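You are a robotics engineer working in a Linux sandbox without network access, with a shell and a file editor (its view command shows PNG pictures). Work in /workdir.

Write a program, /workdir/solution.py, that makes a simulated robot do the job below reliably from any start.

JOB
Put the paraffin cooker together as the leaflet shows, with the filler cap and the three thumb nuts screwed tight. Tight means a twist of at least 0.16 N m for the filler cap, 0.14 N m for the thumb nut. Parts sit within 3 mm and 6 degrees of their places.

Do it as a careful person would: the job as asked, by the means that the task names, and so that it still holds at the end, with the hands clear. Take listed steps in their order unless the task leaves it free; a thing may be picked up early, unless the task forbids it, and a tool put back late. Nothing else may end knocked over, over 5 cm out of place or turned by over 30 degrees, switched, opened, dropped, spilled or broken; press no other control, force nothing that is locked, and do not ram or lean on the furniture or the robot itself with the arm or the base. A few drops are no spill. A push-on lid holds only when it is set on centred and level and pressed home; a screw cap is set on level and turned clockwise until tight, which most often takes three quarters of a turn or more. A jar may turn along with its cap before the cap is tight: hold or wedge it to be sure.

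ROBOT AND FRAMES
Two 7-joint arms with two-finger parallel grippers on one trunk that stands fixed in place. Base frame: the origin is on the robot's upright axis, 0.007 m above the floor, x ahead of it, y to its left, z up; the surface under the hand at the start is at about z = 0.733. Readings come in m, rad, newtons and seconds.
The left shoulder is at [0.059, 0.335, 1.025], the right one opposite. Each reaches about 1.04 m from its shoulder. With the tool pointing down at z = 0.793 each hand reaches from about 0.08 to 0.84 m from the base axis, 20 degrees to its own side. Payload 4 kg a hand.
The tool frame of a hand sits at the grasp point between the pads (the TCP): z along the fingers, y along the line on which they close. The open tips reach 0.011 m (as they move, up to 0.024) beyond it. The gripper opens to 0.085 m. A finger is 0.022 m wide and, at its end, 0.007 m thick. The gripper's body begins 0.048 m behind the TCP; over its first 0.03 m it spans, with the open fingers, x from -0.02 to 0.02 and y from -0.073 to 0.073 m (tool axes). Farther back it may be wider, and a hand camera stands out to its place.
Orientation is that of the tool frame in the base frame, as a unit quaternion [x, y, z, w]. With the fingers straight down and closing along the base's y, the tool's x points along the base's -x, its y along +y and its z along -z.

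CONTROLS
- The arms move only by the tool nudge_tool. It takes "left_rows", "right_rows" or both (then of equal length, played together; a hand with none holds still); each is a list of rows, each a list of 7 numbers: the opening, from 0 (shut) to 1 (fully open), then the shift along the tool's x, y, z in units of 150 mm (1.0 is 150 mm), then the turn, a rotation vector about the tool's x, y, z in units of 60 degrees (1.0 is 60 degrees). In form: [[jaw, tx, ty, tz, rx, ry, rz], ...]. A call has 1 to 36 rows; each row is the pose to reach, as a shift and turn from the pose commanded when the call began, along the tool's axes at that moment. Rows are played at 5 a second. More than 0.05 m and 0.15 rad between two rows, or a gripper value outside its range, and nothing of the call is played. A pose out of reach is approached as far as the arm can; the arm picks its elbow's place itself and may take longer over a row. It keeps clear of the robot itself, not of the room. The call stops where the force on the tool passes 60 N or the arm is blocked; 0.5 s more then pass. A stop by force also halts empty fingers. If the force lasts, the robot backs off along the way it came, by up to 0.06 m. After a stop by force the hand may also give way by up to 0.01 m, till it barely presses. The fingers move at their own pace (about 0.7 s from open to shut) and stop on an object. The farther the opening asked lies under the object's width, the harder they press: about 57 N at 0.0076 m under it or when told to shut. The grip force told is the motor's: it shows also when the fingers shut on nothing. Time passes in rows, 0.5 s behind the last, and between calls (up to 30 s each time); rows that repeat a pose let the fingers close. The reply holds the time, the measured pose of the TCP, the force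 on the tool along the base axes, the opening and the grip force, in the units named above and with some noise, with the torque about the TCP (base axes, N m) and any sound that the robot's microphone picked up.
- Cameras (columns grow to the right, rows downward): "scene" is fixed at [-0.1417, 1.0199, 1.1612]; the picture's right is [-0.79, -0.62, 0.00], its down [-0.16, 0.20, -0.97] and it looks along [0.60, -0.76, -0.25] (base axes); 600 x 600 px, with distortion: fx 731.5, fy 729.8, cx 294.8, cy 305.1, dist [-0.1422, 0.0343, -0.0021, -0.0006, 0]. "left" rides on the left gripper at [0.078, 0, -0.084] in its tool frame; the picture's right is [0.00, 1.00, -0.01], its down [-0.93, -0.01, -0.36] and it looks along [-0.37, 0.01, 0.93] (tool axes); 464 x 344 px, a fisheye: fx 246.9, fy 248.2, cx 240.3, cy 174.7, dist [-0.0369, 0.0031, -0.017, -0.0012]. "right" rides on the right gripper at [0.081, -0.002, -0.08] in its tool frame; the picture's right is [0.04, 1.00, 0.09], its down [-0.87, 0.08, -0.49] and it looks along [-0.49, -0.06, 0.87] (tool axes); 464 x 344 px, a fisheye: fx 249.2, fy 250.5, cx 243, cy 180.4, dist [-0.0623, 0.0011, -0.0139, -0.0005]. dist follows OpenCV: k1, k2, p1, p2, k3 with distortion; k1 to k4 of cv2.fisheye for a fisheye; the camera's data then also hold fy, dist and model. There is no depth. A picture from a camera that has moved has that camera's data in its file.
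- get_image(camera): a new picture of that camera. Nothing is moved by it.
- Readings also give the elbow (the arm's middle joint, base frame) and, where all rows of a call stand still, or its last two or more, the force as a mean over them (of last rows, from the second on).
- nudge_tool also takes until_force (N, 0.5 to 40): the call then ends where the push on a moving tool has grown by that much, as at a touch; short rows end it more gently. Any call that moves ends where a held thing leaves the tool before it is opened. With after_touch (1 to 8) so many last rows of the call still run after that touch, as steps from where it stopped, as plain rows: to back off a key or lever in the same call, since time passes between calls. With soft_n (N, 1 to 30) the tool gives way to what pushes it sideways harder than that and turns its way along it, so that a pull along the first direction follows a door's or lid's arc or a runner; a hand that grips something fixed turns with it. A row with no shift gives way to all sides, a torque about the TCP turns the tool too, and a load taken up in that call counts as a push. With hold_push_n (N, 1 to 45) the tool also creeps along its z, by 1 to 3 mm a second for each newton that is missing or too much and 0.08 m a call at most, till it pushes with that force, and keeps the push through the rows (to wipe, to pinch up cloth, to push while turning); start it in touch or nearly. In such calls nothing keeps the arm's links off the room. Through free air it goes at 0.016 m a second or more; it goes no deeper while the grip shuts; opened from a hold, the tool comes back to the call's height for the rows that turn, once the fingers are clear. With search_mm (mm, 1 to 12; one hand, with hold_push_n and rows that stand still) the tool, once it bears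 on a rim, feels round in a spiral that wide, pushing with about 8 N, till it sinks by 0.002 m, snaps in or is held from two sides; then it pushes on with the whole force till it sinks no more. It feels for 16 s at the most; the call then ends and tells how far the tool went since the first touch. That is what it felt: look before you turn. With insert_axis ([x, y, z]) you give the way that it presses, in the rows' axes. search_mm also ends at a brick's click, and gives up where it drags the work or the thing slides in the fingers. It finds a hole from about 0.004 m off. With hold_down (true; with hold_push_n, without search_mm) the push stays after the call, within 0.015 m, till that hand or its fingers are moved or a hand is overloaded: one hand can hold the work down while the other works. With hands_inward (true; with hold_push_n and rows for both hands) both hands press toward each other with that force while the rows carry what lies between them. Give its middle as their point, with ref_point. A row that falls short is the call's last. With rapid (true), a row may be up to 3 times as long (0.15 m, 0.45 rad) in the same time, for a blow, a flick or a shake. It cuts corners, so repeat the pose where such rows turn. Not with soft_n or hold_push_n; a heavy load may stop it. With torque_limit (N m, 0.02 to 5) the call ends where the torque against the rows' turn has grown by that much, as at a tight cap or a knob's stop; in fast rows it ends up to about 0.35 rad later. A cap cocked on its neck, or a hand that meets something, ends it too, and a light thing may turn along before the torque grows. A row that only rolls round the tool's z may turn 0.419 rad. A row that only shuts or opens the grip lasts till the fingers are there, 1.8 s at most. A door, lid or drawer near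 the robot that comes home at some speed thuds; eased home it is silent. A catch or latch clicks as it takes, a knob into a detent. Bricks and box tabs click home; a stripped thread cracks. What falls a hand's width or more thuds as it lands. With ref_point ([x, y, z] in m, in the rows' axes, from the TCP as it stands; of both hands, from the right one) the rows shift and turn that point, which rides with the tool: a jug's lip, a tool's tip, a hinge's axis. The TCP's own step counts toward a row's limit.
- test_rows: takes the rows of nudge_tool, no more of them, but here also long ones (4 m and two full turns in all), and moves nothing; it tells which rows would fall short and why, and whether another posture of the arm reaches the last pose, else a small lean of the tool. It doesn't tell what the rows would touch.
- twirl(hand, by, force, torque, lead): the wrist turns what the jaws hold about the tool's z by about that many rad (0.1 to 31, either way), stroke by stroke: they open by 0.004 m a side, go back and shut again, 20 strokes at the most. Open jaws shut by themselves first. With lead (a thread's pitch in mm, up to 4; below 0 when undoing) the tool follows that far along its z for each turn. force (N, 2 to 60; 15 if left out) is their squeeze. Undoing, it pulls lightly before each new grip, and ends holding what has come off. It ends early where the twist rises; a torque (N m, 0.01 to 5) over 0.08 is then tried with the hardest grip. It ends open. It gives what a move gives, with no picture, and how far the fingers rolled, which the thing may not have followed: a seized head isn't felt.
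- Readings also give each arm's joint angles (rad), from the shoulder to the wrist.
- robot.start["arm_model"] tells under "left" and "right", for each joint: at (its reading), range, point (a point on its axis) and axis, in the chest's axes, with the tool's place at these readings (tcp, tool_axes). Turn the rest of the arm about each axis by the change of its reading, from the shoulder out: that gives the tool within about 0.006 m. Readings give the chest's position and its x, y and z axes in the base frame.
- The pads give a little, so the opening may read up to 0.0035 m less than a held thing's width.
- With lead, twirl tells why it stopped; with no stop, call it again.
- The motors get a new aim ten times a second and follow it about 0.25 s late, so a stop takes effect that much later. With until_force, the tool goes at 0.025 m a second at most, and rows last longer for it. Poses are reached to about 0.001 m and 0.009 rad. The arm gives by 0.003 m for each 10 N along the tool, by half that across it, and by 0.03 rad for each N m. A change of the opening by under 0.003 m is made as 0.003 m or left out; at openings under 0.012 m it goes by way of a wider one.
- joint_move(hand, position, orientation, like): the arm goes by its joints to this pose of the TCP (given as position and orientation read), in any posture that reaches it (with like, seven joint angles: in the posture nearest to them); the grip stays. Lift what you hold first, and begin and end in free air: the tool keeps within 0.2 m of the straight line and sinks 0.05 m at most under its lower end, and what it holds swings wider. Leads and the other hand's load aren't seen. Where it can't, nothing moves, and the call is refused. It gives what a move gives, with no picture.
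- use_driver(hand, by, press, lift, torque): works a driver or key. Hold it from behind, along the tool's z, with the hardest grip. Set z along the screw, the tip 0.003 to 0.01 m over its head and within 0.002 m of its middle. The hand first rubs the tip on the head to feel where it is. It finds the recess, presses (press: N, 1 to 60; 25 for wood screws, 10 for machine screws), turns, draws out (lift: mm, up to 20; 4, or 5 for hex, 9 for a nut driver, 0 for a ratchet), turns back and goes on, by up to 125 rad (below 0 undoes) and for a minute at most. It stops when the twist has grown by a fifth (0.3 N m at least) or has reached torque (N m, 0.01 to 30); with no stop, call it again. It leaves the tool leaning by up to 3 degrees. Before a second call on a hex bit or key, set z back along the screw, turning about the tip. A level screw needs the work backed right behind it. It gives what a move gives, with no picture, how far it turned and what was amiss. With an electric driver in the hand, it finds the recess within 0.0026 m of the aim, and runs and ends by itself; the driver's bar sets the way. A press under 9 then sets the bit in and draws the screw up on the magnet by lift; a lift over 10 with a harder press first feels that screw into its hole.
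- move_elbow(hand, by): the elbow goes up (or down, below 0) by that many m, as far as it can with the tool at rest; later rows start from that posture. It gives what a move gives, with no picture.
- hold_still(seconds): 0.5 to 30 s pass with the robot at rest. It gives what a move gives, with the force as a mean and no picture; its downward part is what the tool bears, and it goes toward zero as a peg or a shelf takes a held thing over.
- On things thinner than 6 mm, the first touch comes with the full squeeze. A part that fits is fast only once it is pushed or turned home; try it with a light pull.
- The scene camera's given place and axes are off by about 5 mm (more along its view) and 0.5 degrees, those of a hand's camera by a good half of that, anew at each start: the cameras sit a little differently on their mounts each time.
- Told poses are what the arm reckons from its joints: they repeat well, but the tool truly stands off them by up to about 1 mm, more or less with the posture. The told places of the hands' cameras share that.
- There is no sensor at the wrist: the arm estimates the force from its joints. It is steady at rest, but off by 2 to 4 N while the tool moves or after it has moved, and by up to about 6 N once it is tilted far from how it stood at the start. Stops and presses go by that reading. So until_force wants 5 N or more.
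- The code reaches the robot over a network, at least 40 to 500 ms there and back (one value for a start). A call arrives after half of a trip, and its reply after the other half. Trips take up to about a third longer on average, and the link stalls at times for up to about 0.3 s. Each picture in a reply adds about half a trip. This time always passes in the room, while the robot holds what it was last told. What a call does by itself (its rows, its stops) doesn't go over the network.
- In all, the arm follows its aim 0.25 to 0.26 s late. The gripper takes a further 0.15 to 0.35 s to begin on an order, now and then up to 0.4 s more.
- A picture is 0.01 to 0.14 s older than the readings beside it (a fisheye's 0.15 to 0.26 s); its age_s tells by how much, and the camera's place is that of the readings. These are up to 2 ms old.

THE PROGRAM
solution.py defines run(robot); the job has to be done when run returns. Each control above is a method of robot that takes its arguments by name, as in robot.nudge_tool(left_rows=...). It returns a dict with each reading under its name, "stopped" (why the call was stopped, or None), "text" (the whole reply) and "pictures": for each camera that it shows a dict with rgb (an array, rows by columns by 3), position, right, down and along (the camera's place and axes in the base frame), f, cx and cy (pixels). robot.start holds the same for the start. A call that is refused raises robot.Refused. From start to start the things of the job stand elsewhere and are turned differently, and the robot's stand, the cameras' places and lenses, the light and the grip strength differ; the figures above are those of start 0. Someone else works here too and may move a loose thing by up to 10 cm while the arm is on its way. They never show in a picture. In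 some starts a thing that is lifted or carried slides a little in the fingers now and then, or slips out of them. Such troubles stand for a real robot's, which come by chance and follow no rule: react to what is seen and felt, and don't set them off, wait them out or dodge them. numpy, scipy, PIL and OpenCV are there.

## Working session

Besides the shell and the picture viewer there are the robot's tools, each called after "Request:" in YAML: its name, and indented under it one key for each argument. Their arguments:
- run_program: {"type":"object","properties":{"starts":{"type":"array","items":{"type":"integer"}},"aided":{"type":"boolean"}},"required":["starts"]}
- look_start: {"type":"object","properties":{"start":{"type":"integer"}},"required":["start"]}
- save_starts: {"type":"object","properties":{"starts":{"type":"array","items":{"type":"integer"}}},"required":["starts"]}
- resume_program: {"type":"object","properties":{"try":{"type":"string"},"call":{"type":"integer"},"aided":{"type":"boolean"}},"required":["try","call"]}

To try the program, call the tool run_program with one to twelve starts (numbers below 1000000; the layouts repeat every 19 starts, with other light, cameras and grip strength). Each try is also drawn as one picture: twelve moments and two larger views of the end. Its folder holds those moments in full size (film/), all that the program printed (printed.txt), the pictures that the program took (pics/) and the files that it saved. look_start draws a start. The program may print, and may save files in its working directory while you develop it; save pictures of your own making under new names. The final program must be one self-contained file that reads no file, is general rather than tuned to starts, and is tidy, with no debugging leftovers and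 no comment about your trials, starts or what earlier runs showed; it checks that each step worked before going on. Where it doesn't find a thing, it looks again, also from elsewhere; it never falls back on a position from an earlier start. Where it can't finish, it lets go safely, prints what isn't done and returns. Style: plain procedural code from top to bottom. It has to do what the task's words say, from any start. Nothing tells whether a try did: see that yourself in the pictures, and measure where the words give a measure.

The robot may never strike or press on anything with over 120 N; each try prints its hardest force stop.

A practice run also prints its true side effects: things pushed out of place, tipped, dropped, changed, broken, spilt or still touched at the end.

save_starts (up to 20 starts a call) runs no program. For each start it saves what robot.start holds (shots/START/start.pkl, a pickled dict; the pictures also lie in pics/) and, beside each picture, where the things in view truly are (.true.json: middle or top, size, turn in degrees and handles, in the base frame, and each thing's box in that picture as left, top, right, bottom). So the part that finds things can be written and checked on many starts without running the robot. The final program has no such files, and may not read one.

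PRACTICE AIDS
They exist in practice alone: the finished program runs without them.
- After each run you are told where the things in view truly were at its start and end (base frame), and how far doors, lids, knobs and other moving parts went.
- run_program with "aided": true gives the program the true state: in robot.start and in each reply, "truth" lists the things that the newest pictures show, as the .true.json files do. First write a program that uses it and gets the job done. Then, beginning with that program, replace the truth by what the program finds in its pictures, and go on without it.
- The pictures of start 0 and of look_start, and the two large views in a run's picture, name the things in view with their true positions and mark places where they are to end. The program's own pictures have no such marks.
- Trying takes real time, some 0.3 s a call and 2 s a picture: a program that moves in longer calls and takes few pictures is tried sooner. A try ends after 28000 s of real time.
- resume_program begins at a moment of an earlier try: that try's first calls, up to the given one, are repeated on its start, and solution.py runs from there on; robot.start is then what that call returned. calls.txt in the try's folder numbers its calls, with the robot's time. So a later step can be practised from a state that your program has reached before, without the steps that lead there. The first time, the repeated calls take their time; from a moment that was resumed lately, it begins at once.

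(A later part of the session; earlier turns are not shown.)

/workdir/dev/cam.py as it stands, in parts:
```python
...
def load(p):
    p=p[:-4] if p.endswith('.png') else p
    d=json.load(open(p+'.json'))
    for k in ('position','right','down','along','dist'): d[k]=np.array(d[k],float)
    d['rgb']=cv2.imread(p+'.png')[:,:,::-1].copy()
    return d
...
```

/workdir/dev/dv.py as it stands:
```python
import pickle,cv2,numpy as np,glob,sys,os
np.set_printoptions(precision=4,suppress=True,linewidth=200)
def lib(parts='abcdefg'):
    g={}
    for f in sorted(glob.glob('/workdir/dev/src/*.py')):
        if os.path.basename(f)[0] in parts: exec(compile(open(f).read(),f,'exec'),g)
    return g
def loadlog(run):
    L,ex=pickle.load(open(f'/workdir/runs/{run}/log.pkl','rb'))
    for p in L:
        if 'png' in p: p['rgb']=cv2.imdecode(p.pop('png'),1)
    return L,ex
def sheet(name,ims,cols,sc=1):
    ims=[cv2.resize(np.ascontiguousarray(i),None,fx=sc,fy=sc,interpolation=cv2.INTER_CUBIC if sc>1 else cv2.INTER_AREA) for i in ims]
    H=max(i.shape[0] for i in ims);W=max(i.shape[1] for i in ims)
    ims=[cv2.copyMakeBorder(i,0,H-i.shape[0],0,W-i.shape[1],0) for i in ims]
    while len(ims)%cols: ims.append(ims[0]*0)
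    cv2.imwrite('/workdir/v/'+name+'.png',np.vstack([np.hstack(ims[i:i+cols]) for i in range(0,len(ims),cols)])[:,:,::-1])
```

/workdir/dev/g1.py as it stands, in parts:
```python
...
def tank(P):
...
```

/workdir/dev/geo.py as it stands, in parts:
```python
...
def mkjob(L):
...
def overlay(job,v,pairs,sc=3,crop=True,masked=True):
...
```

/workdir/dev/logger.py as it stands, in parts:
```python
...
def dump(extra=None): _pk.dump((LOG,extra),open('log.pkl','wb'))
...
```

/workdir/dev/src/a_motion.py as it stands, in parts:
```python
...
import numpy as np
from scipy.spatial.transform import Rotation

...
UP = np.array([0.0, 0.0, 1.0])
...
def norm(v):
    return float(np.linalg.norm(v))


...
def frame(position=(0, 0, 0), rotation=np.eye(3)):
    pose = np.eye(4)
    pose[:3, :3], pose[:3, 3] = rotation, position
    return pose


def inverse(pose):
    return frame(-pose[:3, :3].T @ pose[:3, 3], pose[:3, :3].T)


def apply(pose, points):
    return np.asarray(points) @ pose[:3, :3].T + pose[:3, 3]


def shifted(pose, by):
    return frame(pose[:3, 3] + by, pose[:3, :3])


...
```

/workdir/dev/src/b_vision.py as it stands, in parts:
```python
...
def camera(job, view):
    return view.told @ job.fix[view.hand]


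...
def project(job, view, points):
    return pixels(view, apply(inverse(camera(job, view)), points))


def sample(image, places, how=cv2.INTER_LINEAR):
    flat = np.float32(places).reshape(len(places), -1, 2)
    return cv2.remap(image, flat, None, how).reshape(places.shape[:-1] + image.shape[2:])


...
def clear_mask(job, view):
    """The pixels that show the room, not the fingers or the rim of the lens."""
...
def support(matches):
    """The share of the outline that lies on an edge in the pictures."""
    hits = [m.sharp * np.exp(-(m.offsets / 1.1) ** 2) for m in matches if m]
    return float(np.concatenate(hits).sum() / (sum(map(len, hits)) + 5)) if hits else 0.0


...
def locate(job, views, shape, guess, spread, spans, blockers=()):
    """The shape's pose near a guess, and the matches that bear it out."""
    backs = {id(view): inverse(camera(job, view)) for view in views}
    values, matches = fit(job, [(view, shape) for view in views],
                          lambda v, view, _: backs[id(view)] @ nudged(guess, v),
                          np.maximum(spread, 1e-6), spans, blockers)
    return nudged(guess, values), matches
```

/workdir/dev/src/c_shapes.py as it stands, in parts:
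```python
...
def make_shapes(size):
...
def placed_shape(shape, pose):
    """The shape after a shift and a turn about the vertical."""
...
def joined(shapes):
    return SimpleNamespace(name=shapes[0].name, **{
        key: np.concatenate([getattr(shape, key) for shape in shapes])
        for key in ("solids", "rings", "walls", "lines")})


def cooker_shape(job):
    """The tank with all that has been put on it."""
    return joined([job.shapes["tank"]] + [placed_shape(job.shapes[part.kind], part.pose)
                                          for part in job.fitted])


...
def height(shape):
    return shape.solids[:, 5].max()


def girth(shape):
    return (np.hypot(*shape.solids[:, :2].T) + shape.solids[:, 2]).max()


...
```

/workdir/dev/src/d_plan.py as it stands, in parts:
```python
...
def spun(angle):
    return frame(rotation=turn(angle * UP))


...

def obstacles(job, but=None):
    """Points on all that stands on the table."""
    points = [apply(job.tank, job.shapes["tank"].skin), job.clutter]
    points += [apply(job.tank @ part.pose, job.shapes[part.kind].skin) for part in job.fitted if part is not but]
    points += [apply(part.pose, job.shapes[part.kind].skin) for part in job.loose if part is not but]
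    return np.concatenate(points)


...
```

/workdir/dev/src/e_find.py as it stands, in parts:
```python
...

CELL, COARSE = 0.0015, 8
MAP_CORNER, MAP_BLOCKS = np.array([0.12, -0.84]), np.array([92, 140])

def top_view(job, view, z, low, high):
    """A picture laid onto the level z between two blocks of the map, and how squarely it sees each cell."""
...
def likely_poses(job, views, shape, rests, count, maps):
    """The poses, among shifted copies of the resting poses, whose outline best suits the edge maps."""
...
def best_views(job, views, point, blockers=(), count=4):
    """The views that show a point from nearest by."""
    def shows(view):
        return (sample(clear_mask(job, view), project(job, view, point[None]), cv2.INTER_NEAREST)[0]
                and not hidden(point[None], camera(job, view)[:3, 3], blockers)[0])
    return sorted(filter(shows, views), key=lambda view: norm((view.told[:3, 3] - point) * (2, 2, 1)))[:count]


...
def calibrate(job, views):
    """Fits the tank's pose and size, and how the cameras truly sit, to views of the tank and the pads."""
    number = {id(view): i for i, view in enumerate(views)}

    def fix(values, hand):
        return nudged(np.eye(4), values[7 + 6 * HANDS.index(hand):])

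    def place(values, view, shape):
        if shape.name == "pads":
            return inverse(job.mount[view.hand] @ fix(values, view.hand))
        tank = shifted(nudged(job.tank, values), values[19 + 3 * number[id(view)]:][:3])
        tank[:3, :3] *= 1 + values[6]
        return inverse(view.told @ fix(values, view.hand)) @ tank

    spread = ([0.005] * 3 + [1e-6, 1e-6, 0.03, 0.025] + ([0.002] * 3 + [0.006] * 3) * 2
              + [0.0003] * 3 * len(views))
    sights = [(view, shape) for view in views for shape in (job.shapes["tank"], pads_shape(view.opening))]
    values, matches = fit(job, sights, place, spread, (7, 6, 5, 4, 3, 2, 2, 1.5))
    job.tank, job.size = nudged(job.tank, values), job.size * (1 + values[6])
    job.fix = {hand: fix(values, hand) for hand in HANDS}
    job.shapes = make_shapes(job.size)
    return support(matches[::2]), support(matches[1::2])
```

```bash
cd /workdir/dev; sed -i 's/(\[0.002\] \* 3 + \[0.006\] \* 3) \* 2/[0.002, 0.002, 0.004, 0.006, 0.006, 0.006] * 2/' src/e_find.py
cat > d2.py <<'E'
from geo import *
import time
TR=pickle.load(open('TR.pkl','rb'))
NAME={'cap':'filler cap','wick':'wick','narrow sleeve':'narrow burner sleeve','wide sleeve':'wide burner sleeve','chimney':'cooker chimney','spreader':'flame spreader','spacer':'spacer','stand':'pot stand','nut':'thumb nut'}
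N={'stand':1,'chimney':1,'wide sleeve':1,'narrow sleeve':1,'spreader':1,'spacer':3,'cap':1,'nut':3,'wick':6}
def setup(s,run='014'):
    L,ex=loadlog(f'{run}_start{s}'); job=mkjob(L); job.tank,job.size,job.fix=pickle.load(open(f'cal{s}.pkl','rb')); job.shapes=make_shapes(job.size); job.fitted=[]; job.loose=[]; job.clutter=np.zeros((0,3))
    return job
def terr(s,kind,p):
    T=[t for t in TR[s] if t['name']==NAME[kind]]
    if not T: return None
    t=min(T,key=lambda t:norm(p[:2,3]-t['centre'][:2]))
    return np.r_[(p[:2,3]-t['centre'][:2])*1e3,(p[2,3]-t['foot_top_z'][0])*1e3]
if __name__=='__main__':
  for s in map(int,sys.argv[1:]):
    job=setup(s); V=job.views; maps={}; z=job.tank[2,3]; t0=time.time()
    blockers=placed_shape(job.shapes['tank'],job.tank).solids
    print('==',s)
    for kind,n in N.items():
        shape=job.shapes[kind]
        rests=[frame(z*UP)@spun(a) for a in np.radians(range(0,120,8))] if kind=='stand' else [frame((z+b)*UP) for b in (0,0.006,0.012)]
        out=[]
        for rank,g in enumerate(likely_poses(job,V,shape,rests,3 if girth(shape)>0.04 else 10+4*n,maps)):
            if norm((g-job.tank)[:2,3])<0.1: continue
            near=best_views(job,V,g[:3,3]+height(shape)*UP,blockers,5)
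            if not near: continue
            p,m=locate(job,near,shape,g,(0.002,0.002,0.003,0,0,0.08*(kind=='stand')),(3,2,1.5),blockers)
            out.append((support(m),rank,p))
        out.sort(key=lambda o:-o[0])
        txt=[]
        for q,rank,p in out[:n+3]:
            e=terr(s,kind,p)
            txt.append(f"{q:.2f}#{rank}"+('?' if e is None else '+' if norm(e[:2])<(12 if kind=='stand' else 4) else '-'))
        print('  ',kind,' '.join(txt),round(time.time()-t0))
        if girth(shape)>0.025: blockers=np.concatenate([blockers,placed_shape(shape,out[0][2]).solids])
E
export OMP_NUM_THREADS=1; (python d2.py 19 21 22  > /tmp/o1 2>&1 & python d2.py 34 36 37 > /tmp/o2 2>&1; wait); cat /tmp/o1 /tmp/o2
```

```text
== 19
   stand 0.70#0+ 0.14#1- 0.12#2- 3
   chimney 0.57#0+ 0.19#2- 5
   wide sleeve 0.56#0+ 0.20#2- 5
   narrow sleeve 0.73#0+ 0.25#4- 0.21#9- 0.19#6- 6
   spreader 0.75#0+ 0.42#1- 0.32#2- 0.27#4- 7
   spacer 0.77#1+ 0.76#0+ 0.66#2+ 0.27#13- 0.26#18- 0.24#12- 7
   cap 0.74#0+ 0.38#3- 0.37#1- 0.36#2- 8
   nut 0.70#1? 0.67#0? 0.57#2? 0.51#6? 0.47#3? 0.46#5? 9
   wick 0.41#2+ 0.33#1+ 0.29#0+ 0.26#6- 0.26#3+ 0.25#7+ 0.24#32- 0.24#5+ 0.23#11- 10
== 21
   stand 0.55#0+ 0.11#2- 0.10#1- 3
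   chimney 0.51#0+ 0.18#2- 4
   wide sleeve 0.66#0+ 0.18#2- 5
   narrow sleeve 0.64#0+ 0.24#2- 0.21#4- 0.17#9- 5
   spreader 0.74#0+ 0.36#1- 0.26#3- 0.25#5- 6
   spacer 0.69#0+ 0.63#1+ 0.59#2+ 0.17#9- 0.17#13- 0.15#17- 7
   cap 0.72#0+ 0.37#1- 0.33#2- 0.31#11- 7
   nut 0.66#1? 0.65#0? 0.62#2? 0.50#3? 0.49#4? 0.47#6? 8
   wick 0.56#5+ 0.55#2+ 0.53#11+ 0.53#9+ 0.52#14+ 0.51#3+ 0.27#1- 0.22#0- 0.21#16- 9
== 22
   stand 0.68#0+ 0.10#2- 0.09#1- 3
   chimney 0.53#0+ 0.16#2- 4
   wide sleeve 0.55#0+ 0.20#2- 5
   narrow sleeve 0.64#0+ 0.26#3- 0.19#4- 0.19#6- 5
   spreader 0.79#0+ 0.38#1- 0.30#2- 0.28#5- 7
   spacer 0.71#1+ 0.71#0+ 0.64#2+ 0.25#8- 0.24#9- 0.23#17- 7
   cap 0.66#0+ 0.39#1- 0.34#3- 0.31#2- 7
   nut 0.62#0? 0.59#1? 0.59#2? 0.48#5? 0.34#7? 0.30#8? 8
   wick 0.32#19- 0.25#6+ 0.25#1+ 0.24#7+ 0.24#14- 0.22#2+ 0.21#11+ 0.20#0- 0.19#3- 10
== 34
   stand 0.69#0+ 0.11#2- 0.10#1- 3
   chimney 0.53#0+ 0.17#2- 4
   wide sleeve 0.65#0+ 0.19#2- 5
   narrow sleeve 0.68#0+ 0.25#2- 0.19#11- 0.17#8- 6
   spreader 0.83#0+ 0.35#1- 0.29#2- 0.26#4- 7
   spacer 0.61#0+ 0.58#1+ 0.53#2+ 0.20#18- 0.20#17- 0.20#12- 7
   cap 0.63#0+ 0.37#3- 0.36#1- 0.33#2- 7
   nut 0.61#2- 0.56#1- 0.44#8- 0.43#3- 0.42#0+ 0.27#4- 8
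   wick 0.54#0+ 0.48#4+ 0.47#6+ 0.47#1+ 0.45#2+ 0.39#5+ 0.26#3- 0.25#7- 0.20#19- 9
== 36
   stand 0.71#0+ 0.12#2- 0.10#1- 3
   chimney 0.53#0+ 0.18#2- 4
   wide sleeve 0.66#0+ 0.19#2- 5
   narrow sleeve 0.71#0+ 0.20#2- 0.20#8- 0.18#5- 5
   spreader 0.76#0+ 0.32#1- 0.25#5- 0.23#3- 6
   spacer 0.64#2+ 0.63#0+ 0.61#1+ 0.14#10- 0.13#11- 0.11#19- 7
   cap 0.69#0+ 0.40#1- 0.34#3- 0.34#2- 7
   nut 0.71#2? 0.67#0? 0.51#5? 0.37#1? 0.31#3? 0.29#4? 8
   wick 0.51#6+ 0.48#5+ 0.47#12+ 0.42#11+ 0.38#3+ 0.27#0- 0.25#8+ 0.22#19- 0.22#14- 9
== 37
   stand 0.69#0+ 0.13#1- 0.12#2- 3
   chimney 0.52#0+ 0.21#2- 4
   wide sleeve 0.54#0+ 0.18#2- 5
   narrow sleeve 0.69#0+ 0.20#2- 0.19#13- 0.17#9- 6
   spreader 0.74#0+ 0.30#1- 0.22#2- 0.19#4- 7
   spacer 0.64#2+ 0.59#0+ 0.57#1+ 0.17#11- 0.17#21- 0.15#16- 7
   cap 0.71#0+ 0.43#1- 0.37#2- 0.31#4- 8
   nut 0.69#2? 0.67#0? 0.50#3? 0.41#1? 0.31#4? 0.25#15? 8
   wick 0.51#5+ 0.50#0+ 0.50#3+ 0.48#2+ 0.46#1+ 0.27#7- 0.25#9- 0.24#4- 0.21#16- 10
```

```bash
cd /workdir/dev; cat > d3.py <<'E'
from d2 import *
s=int(sys.argv[1]); kind=sys.argv[2]; n=int(sys.argv[3])
job=setup(s); V=job.views; maps={}; z=job.tank[2,3]
blockers=placed_shape(job.shapes['tank'],job.tank).solids
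shape=job.shapes[kind]; rests=[frame((z+b)*UP) for b in (0,0.006,0.012)]; out=[]
for rank,g in enumerate(likely_poses(job,V,shape,rests,34,maps)):
    if norm((g-job.tank)[:2,3])<0.1: continue
    near=best_views(job,V,g[:3,3]+height(shape)*UP,blockers,5)
    if not near: continue
    p,m=locate(job,near,shape,g,(0.002,0.002,0.003,0,0,0),(3,2,1.5),blockers); out.append((support(m),p,near))
out.sort(key=lambda o:-o[0]); ims=[]
for q,p,near in out[:n]:
    print(round(q,2),p[:3,3]-z*UP,terr(s,kind,p))
    for v in (near*5)[:5]:
        c=project(job,v,p[:3,3]+height(shape)/2*UP); sc=4
        im=overlay(job,v,[(shape,inverse(camera(job,v))@p)],sc,crop=False); raw=cv2.resize(v.rgb,None,fx=sc,fy=sc,interpolation=cv2.INTER_CUBIC)
        ims+=[cv2.getRectSubPix(i,(160,160),tuple(map(float,c*sc))) for i in (raw,im)]
sheet('a',ims,10)
E
python d3.py 19 wick 9; python - <<'E'
import pickle
TR=pickle.load(open('/workdir/dev/TR.pkl','rb'))
for s in TR:
    print(s,[ (t['size'],round(t['foot_top_z'][1]-t['foot_top_z'][0],3)) for n in ('paraffin cooker tank','wick','filler cap','thumb nut') for t in [t for t in TR[s] if t['name']==n][:1]])
E
```

```text
0.41 [ 0.6567 -0.3308  0.0051] [-1.2897  0.2104  5.6325]
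0.33 [ 0.6386 -0.2012  0.0079] [-1.4349  0.7913  8.4397]
0.29 [ 0.61   -0.1707  0.0092] [0.006  0.276  9.7401]
0.26 [0.9713 0.0539 0.0108] [331.2641 255.903   11.3605]
0.26 [ 0.6255 -0.4064  0.0105] [-0.5225 -1.3901 11.0906]
0.25 [ 0.4217 -0.1115  0.0114] [-0.3349  0.4821 11.9552]
0.24 [0.8817 0.3375 0.0125] [271.708  508.4574  13.0433]
0.24 [ 0.5725 -0.3927  0.0107] [-0.4841 -0.7033 11.3062]
0.23 [0.4616 0.2541 0.0103] [ 39.5819 366.1089  10.8623]
19 [([0.203, 0.203, 0.163], 0.163), ([0.012, 0.012, 0.039], 0.039), ([0.027, 0.027, 0.015], 0.015)]
21 [([0.211, 0.211, 0.169], 0.169), ([0.012, 0.012, 0.04], 0.04), ([0.028, 0.028, 0.015], 0.016)]
22 [([0.207, 0.207, 0.166], 0.166), ([0.012, 0.012, 0.039], 0.04), ([0.028, 0.028, 0.015], 0.015)]
23 [([0.214, 0.214, 0.171], 0.172), ([0.013, 0.013, 0.041], 0.041), ([0.029, 0.029, 0.016], 0.016)]
24 [([0.207, 0.207, 0.166], 0.166), ([0.012, 0.012, 0.039], 0.04), ([0.028, 0.028, 0.015], 0.015)]
25 [([0.219, 0.219, 0.176], 0.176), ([0.013, 0.013, 0.042], 0.042), ([0.03, 0.03, 0.016], 0.016)]
26 [([0.205, 0.205, 0.165], 0.164), ([0.012, 0.012, 0.039], 0.039), ([0.028, 0.028, 0.015], 0.015)]
27 [([0.218, 0.218, 0.175], 0.175), ([0.013, 0.013, 0.042], 0.042), ([0.029, 0.029, 0.016], 0.016)]
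28 [([0.219, 0.219, 0.176], 0.176), ([0.013, 0.013, 0.042], 0.042), ([0.03, 0.03, 0.016], 0.016)]
34 [([0.211, 0.211, 0.169], 0.169), ([0.012, 0.012, 0.04], 0.04), ([0.028, 0.028, 0.015], 0.015), ([0.021, 0.021, 0.014], 0.014)]
36 [([0.219, 0.219, 0.176], 0.176), ([0.013, 0.013, 0.042], 0.042), ([0.029, 0.029, 0.016], 0.016)]
37 [([0.205, 0.205, 0.164], 0.165), ([0.012, 0.012, 0.039], 0.039), ([0.028, 0.028, 0.015], 0.015)]
```

View /workdir/v/a.png

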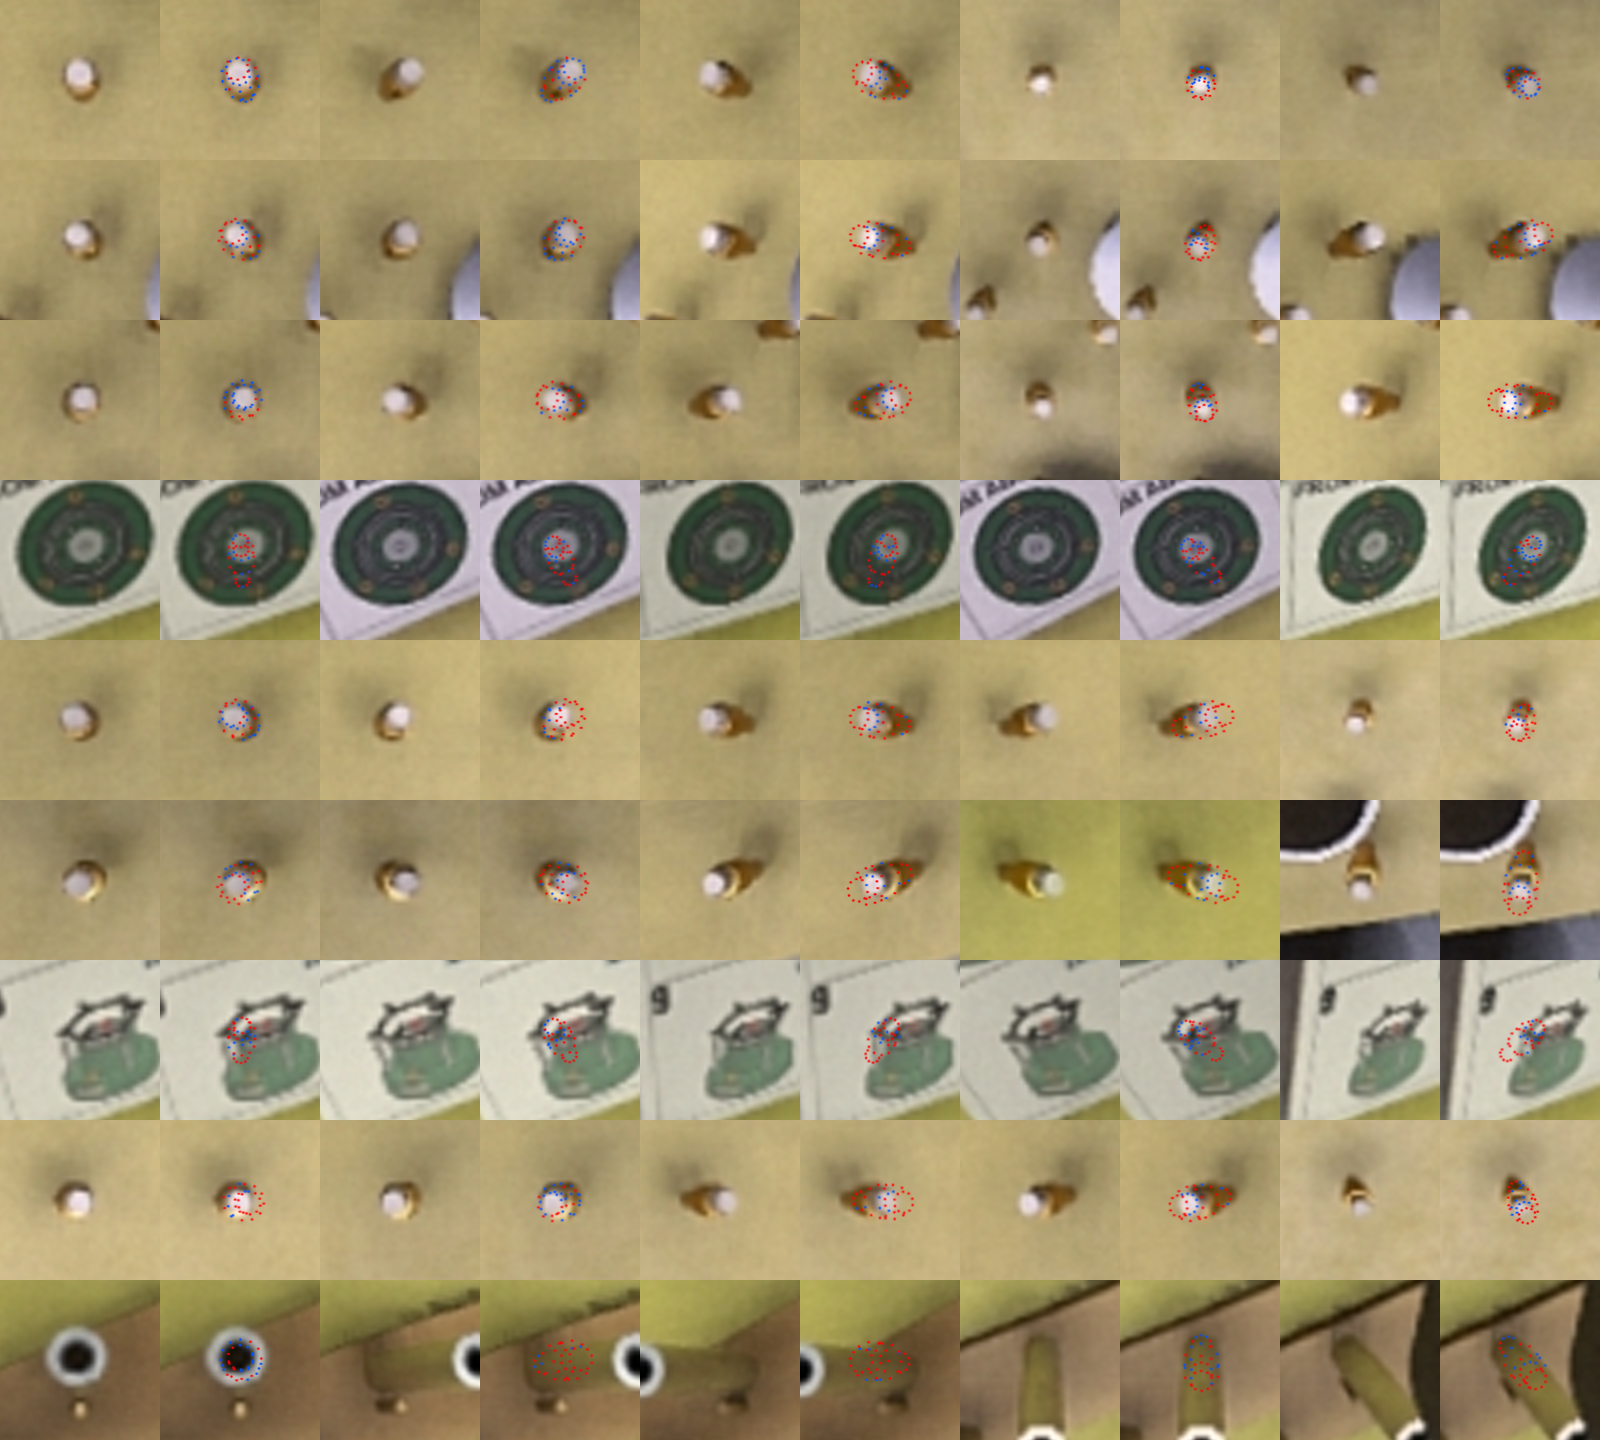

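```bash
cd /workdir/dev; cat > d4.py <<'E'
from d2 import *
def stereo_points(job, first, second):
    eyes=[camera(job,v)[:3,3] for v in (first,second)]; base=norm(eyes[1]-eyes[0]); right=(eyes[1]-eyes[0])/base
    down=np.cross(camera(job,first)[:3,2],right); down/=norm(down); F=200
    rows,columns=np.mgrid[-170:170,-330:250]
    rays=np.dstack([columns,rows,np.full(rows.shape,F)])@np.array([right,down,np.cross(right,down)])/F
    places=[project(job,v,e+rays) for v,e in zip((first,second),eyes)]
    ims=[np.uint8(40*np.log(1+sample(v.image,p))) for v,p in zip((first,second),places)]
    ims=[np.uint8(np.clip(sample(v.image,p),0,255)) for v,p in zip((first,second),places)]
    masks=[sample(clear_mask(job,v),p,cv2.INTER_NEAREST) for v,p in zip((first,second),places)]
    d=cv2.StereoSGBM_create(0,128,5,600,2400,disp12MaxDiff=1,uniquenessRatio=15,speckleWindowSize=100,speckleRange=1).compute(*ims)/16
    tex=cv2.blur(np.abs(cv2.Sobel(np.float32(ims[0]),-1,1,0,scale=1/8)).sum(2),(3,3))
    ok=(d>20)&(masks[0]>0)&(np.take_along_axis(masks[1],np.clip(columns+330-d,0,579).astype(int),1)>0)&(tex>9)
    return eyes[0]+rays[ok]*(F*base/d[ok])[:,None]
ims=[]
for s in map(int,sys.argv[1:]):
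    job=setup(s); V=[v for v in job.views if v.tag=='survey']; t0=time.time(); cells=[]
    for i in range(35):
        if i%6<5:
            P=stereo_points(job,V[i],V[i+1]); P=P[P[:,2]>job.tank[2,3]+0.008]-job.tank[2,3]*UP
            cells.append(np.unique(np.round(P/0.008).astype(int),axis=0))
    C,n=np.unique(np.concatenate(cells),axis=0,return_counts=True); P=C[n>=2]*0.008
    print(s,len(P),time.time()-t0)
    tot=0;W=1e-6
    for v in V:
        im,w=top_view(job,v,job.tank[2,3],(0,0),MAP_BLOCKS); tot=tot+im*w[...,None]**4;W=W+w[...,None]**4
    im=np.uint8(tot/W*0.8)
    for p in P[np.argsort(P[:,2])]:
        c=(p[:2]-MAP_CORNER)/CELL; col=(255,255,255) if p[2]<0.02 else (0,255,255) if p[2]<0.036 else (0,0,255) if p[2]<0.1 else (255,0,0)
        cv2.circle(im,(int(c[1]),int(c[0])),2,col,-1)
    ims.append(im[::-1,::-1])
sheet('a',ims,3,0.58)
E
python d4.py 19 21 22 23 24 25 26 27 28 34 36 37
```

```text
19 4854 2.528393268585205
21 5070 2.4467995166778564
22 3929 2.3529961109161377
23 4368 2.419889450073242
24 4357 2.45986008644104
25 6507 2.5291402339935303
26 4424 2.4726197719573975
27 5067 2.4047353267669678
28 6023 2.4668290615081787
34 4250 2.403585433959961
36 5536 2.4348807334899902
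37 5283 2.485933780670166
```

View /workdir/v/a.png

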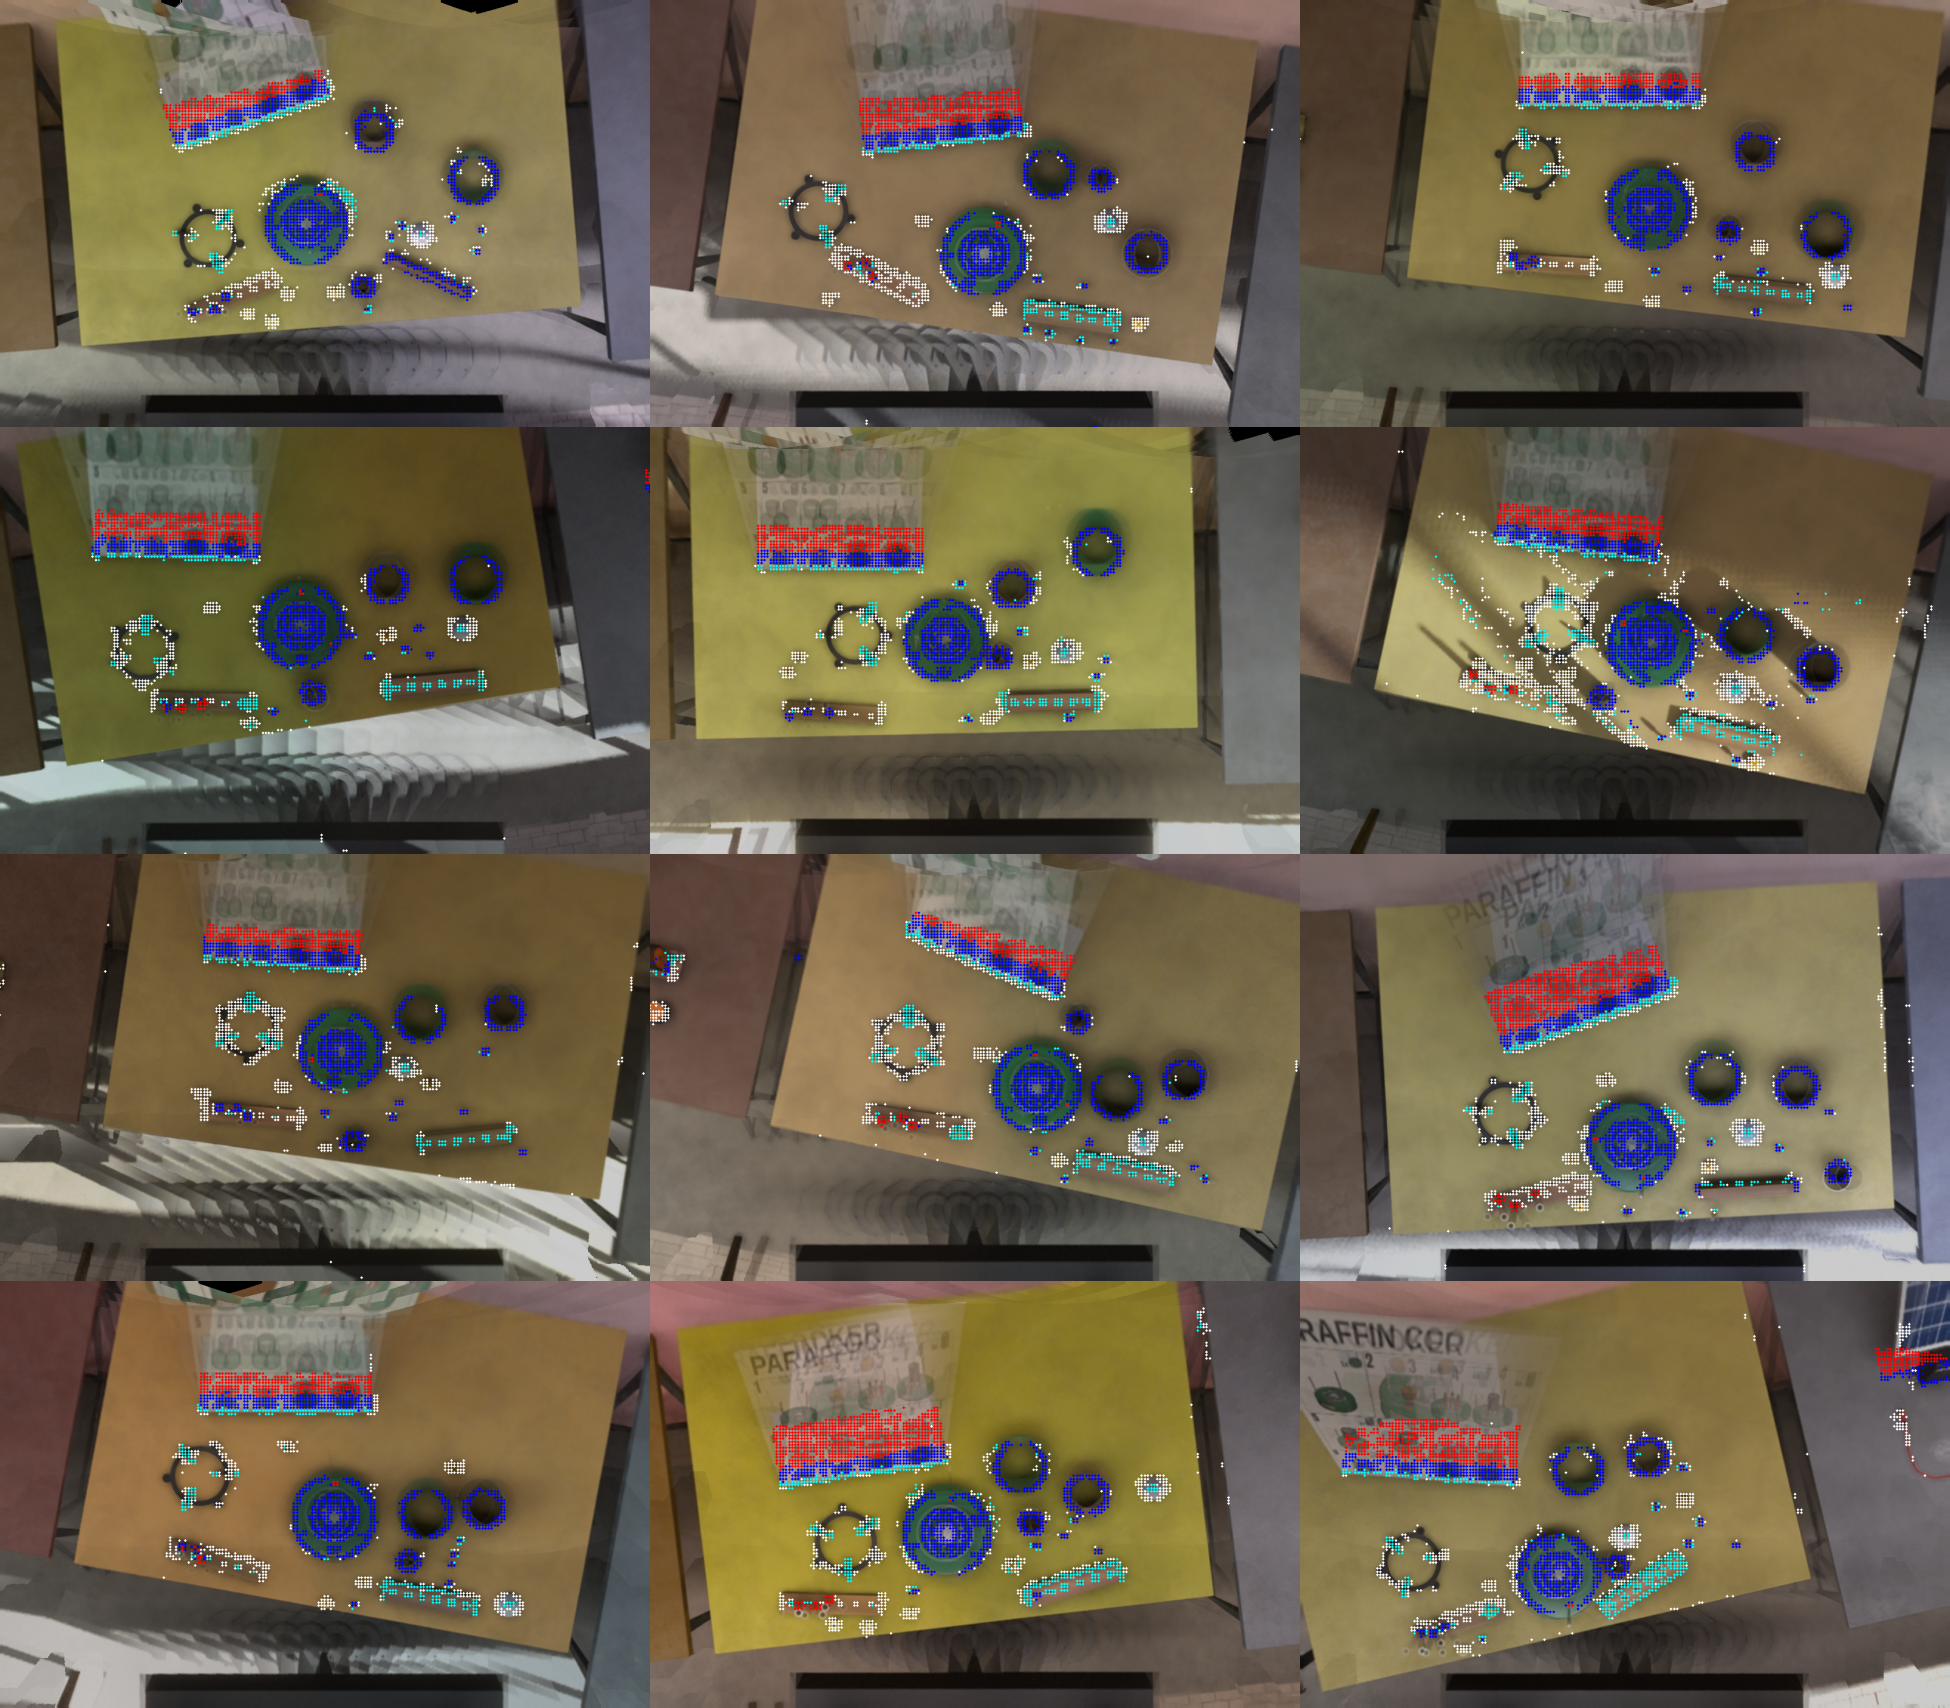

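```bash
cd /workdir/dev; cat >> src/e_find.py <<'E'


def stereo_points(job, pair):
    """The points in the room that two views, taken side by side, both show."""
    eyes = [camera(job, view)[:3, 3] for view in pair]
    base, focal = norm(eyes[1] - eyes[0]), 200
    right = (eyes[1] - eyes[0]) / base
    down = np.cross(camera(job, pair[0])[:3, 2], right)
    axes = np.array([right, down / norm(down), np.cross(right, down) / norm(down)])
    rows, columns = np.mgrid[:340, :580]
    rays = np.dstack([(columns - 330) / focal, (rows - 170) / focal, np.ones(rows.shape)]) @ axes
    places = [project(job, view, eye + rays) for view, eye in zip(pair, eyes)]
    images = [np.uint8(sample(view.image, at)) for view, at in zip(pair, places)]
    masks = [sample(clear_mask(job, view), at, cv2.INTER_NEAREST) > 0 for view, at in zip(pair, places)]
    disparity = cv2.StereoSGBM_create(0, 128, 5, 600, 2400, disp12MaxDiff=1, uniquenessRatio=15,
                                      speckleWindowSize=100, speckleRange=1).compute(*images) / 16
    texture = cv2.blur(np.abs(cv2.Sobel(images[0], cv2.CV_32F, 1, 0, scale=1 / 8)).sum(axis=2), (3, 3))
    sure = (disparity > 20) & (texture > 9) & masks[0]
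    sure &= np.take_along_axis(masks[1], np.clip(columns - disparity, 0, columns).astype(int), axis=1)
    return eyes[0] + rays[sure] * (focal * base / disparity[sure])[:, None]


def find_clutter(job, pairs):
    """Points on whatever stands up from the table, where two pairs of views agree on them."""
    voxels = [np.unique(np.round((stereo_points(job, pair) - job.table * UP) / 0.008), axis=0) for pair in pairs]
    voxels, votes = np.unique(np.concatenate(voxels), axis=0, return_counts=True)
    voxels = voxels[(votes > 1) & (voxels[:, 2] > 2)]
    crowded = KDTree(voxels).query_ball_point(voxels, 2.5, return_length=True) > 4
    return voxels[crowded] * 0.008 + job.table * UP


def middle(job, part):
    return apply(part.pose, height(job.shapes[part.kind]) / 2 * UP)


def gaps(points, others):
    """How far each point lies from the nearest of the others, seen from above."""
    return KDTree(others[:, :2]).query(points[:, :2])[0]


def standing(job, but=None):
    """The tubes that can hide a loose part from a camera."""
    shapes = [placed_shape(job.shapes[part.kind], part.pose) for part in job.loose
              if part is not but and part.pose[2, 2] > 0.99]
    return joined([placed_shape(cooker_shape(job), job.tank)] + shapes).solids


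def has_room(job, part):
    """Whether nothing known takes up the place where a part seems to be."""
    points = apply(part.pose, job.shapes[part.kind].skin)
    taller = job.clutter[job.clutter[:, 2] > max(points[:, 2].max() + 0.012, job.table + 0.055)]
    known = obstacles(job, part, clutter=False)
    return np.median(gaps(points, known)) > 0.007 and (gaps(taller, points) < 0.012).sum() < 4


def size_up(job, views, part, guesses):
    """Puts the part at the pose, near one of the guesses, that the views bear out best."""
    shape, blockers = job.shapes[part.kind], standing(job, part)
    views = best_views(job, views, middle(job, part) + 0.01 * UP, blockers, 5)
    spread = (0.002, 0.002, 0.002, 0, 0, 0.08 * (part.kind == "stand" or abs(part.pose[2, 2]) < 0.99))
    tries = [locate(job, views, shape, guess, spread, (3, 2, 1.5), blockers) for guess in guesses]
    part.score, part.pose = max(((support(matches), pose) for pose, matches in tries), key=lambda t: t[0])


def missing(job, kind):
    return COUNTS[kind] - sum(part.kind == kind for part in job.loose + job.fitted)


def search_parts(job, views):
    """Seeks in the views all upright parts whose places are not known."""
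    maps = {}
    for kind in COUNTS:
        if not missing(job, kind):
            continue
        shape = job.shapes[kind]
        bases = job.table + np.array(BASES if girth(shape) < 0.04 else (0,))
        rests = [frame(z * UP) @ spun(angle) for z in bases
                 for angle in np.radians(range(0, 120 if kind == "stand" else 1, 8))]
        parts = [SimpleNamespace(kind=kind, pose=pose)
                 for pose in likely_poses(job, views, shape, rests, 4 + 6 * COUNTS[kind], maps)]
        parts = [part for part in parts if has_room(job, part)]
        for part in parts:
            size_up(job, views, part, [shifted(part.pose, (z - part.pose[2, 3]) * UP) for z in bases])
        job.debug[kind] = []
        for part in sorted(parts, key=lambda part: -part.score):
            if has_room(job, part): job.debug[kind].append(part)
            if missing(job, kind) and part.score > LEAST_SUPPORT[kind] and has_room(job, part):
                job.loose.append(part)
                job.clutter = job.clutter[gaps(job.clutter, apply(part.pose, shape.skin)) > 0.016]
E
python - <<'E'
s=open('src/e_find.py').read()
s=s.replace('''CELL, COARSE = 0.0015, 8
''','''COUNTS = {"stand": 1, "chimney": 1, "wide sleeve": 1, "narrow sleeve": 1, "spreader": 1,
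          "spacer": 3, "cap": 1, "nut": 3, "wick": 6}
LEAST_SUPPORT = {"stand": 0.3, "chimney": 0.33, "wide sleeve": 0.35, "narrow sleeve": 0.4, "spreader": 0.5,
                 "spacer": 0.38, "cap": 0.47, "nut": 0.38, "wick": 0.3}
BASES = (0.0, 0.006, 0.012)
CELL, COARSE = 0.0015, 8
''')
open('src/e_find.py','w').write(s)
s=open('src/a_motion.py').read()
s=s.replace("from scipy.spatial.transform","from scipy.spatial import KDTree\nfrom scipy.spatial.transform")
open('src/a_motion.py','w').write(s)
s=open('src/d_plan.py').read()
s=s.replace('''def obstacles(job, but=None):''','''def obstacles(job, but=None, clutter=True):''').replace('''skin), job.clutter]''','''skin)] + [job.clutter] * clutter''')
open('src/d_plan.py','w').write(s)
E
cat > d5.py <<'E'
from d2 import *
ims=[]
for s in map(int,sys.argv[2:]):
    job=setup(s); V=[v for v in job.views if v.tag=='survey']; t0=time.time(); job.table=job.tank[2,3]; job.debug={}
    job.clutter=find_clutter(job,[V[i:i+2] for i in range(35) if i%6<5])
    job.clutter=job.clutter[gaps(job.clutter,obstacles(job,clutter=False))>0.02]
    search_parts(job,job.views)
    print('==',s,round(time.time()-t0),{k:missing(job,k) for k in COUNTS if missing(job,k)})
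    for kind,n in COUNTS.items():
        txt=[]
        for p in job.debug[kind][:n+2]:
            e=terr(s,kind,p.pose)
            txt.append(f"{p.score:.2f}"+(f'?{(p.pose[2,3]-job.table)*1e3:.0f}' if e is None or kind=='nut' else ('+' if abs(e[2])<3 else f'+z{e[2]:.0f}') if norm(e[:2])<(12 if kind=='stand' else 4) else '-'))
        print(kind[:4],' '.join(txt),end=' | ')
    print()
    for kind,n in (('cap',1),('nut',5),('wick',8)):
        for p in (job.debug[kind]*3)[:n]:
            c=middle(job,p); vs=best_views(job,job.views,c+0.01*UP,standing(job,p),3)
            ims.append(np.vstack([cv2.resize(cv2.getRectSubPix(v.rgb,(40,40),tuple(map(float,project(job,v,c)))),None,fx=3,fy=3,interpolation=cv2.INTER_CUBIC) for v in (vs[0],vs[-1])]))
    pickle.dump((job.loose,job.clutter),open(f'parts{s}.pkl','wb'))
sheet(sys.argv[1],ims,14)
E
export OMP_NUM_THREADS=1; (python d5.py a 19 21 22 23 24 25 > /tmp/o1 2>&1 & python d5.py b 26 27 28 34 36 37 > /tmp/o2 2>&1; wait); cat /tmp/o1 /tmp/o2
```

```text
== 19 13 {}
stan 0.70+ 0.15- 0.12- | chim 0.55+ 0.21- 0.18- | wide 0.56+ 0.17- 0.13- | narr 0.73+ 0.25- 0.21- | spre 0.76+ 0.19- 0.16- | spac 0.76+ 0.75+ 0.69+ 0.10- 0.09- | cap 0.74+ 0.38- 0.37- | nut 0.70?-1 0.67?-0 0.57?-1 0.17?-0 0.17?1 | wick 0.51+ 0.51+ 0.50+ 0.49+ 0.48+ 0.45+ 0.18- 0.13- | 
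Traceback (most recent call last):
  File "/workdir/dev/d5.py", line 19, in <module>
    ims.append(np.vstack([cv2.resize(cv2.getRectSubPix(v.rgb,(40,40),tuple(map(float,project(job,v,c)))),None,fx=3,fy=3,interpolation=cv2.INTER_CUBIC) for v in (vs[0],vs[-1])]))
                                                                                                                                                                 ~~^^^
IndexError: list index out of range
== 26 14 {}
stan 0.69+ 0.12- 0.12- | chim 0.51+ 0.16- 0.09- | wide 0.46+ 0.15- 0.13- | narr 0.60+ 0.15- 0.11- | spre 0.69+ 0.19- 0.18- | spac 0.69+ 0.68+ 0.67+ 0.18- 0.12- | cap 0.56+ 0.32- 0.30- | nut 0.60?0 0.59?0 0.53?0 0.21?10 0.20?11 | wick 0.45+ 0.44+ 0.42+ 0.41+ 0.38+ 0.37+ 0.15- 0.14- | 
== 27 12 {}
stan 0.52+ 0.09- 0.09- | chim 0.51+ 0.19- 0.18- | wide 0.63+ 0.18- 0.15- | narr 0.60+ 0.21- 0.19- | spre 0.77+ 0.33- 0.20- | spac 0.67+ 0.62+ 0.54+ 0.17- 0.12- | cap 0.62+ 0.39- 0.34- | nut 0.65?-1 0.64?-0 0.59?-1 0.27?-0 0.24?10 | wick 0.51+ 0.49+ 0.49+ 0.47+ 0.47+ 0.47+ 0.20- 0.20- | 
== 28 13 {}
stan 0.71+ 0.11- 0.11- | chim 0.54+ 0.21- 0.17- | wide 0.64+ 0.20- 0.19- | narr 0.80+ 0.20- 0.20- | spre 0.78+ 0.29- 0.17- | spac 0.77+ 0.72+ 0.71+ 0.13- 0.08- | cap 0.74+ 0.36- 0.30- | nut 0.72?-1 0.64?-1 0.60?-1 0.16?12 0.15?-1 | wick 0.53+ 0.52+ 0.52+ 0.52+ 0.51+ 0.48+ 0.22- 0.17- | 
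Traceback (most recent call last):
  File "/workdir/dev/d5.py", line 19, in <module>
    ims.append(np.vstack([cv2.resize(cv2.getRectSubPix(v.rgb,(40,40),tuple(map(float,project(job,v,c)))),None,fx=3,fy=3,interpolation=cv2.INTER_CUBIC) for v in (vs[0],vs[-1])]))
                                                                                                                                                                 ~~^^^
IndexError: list index out of range
```

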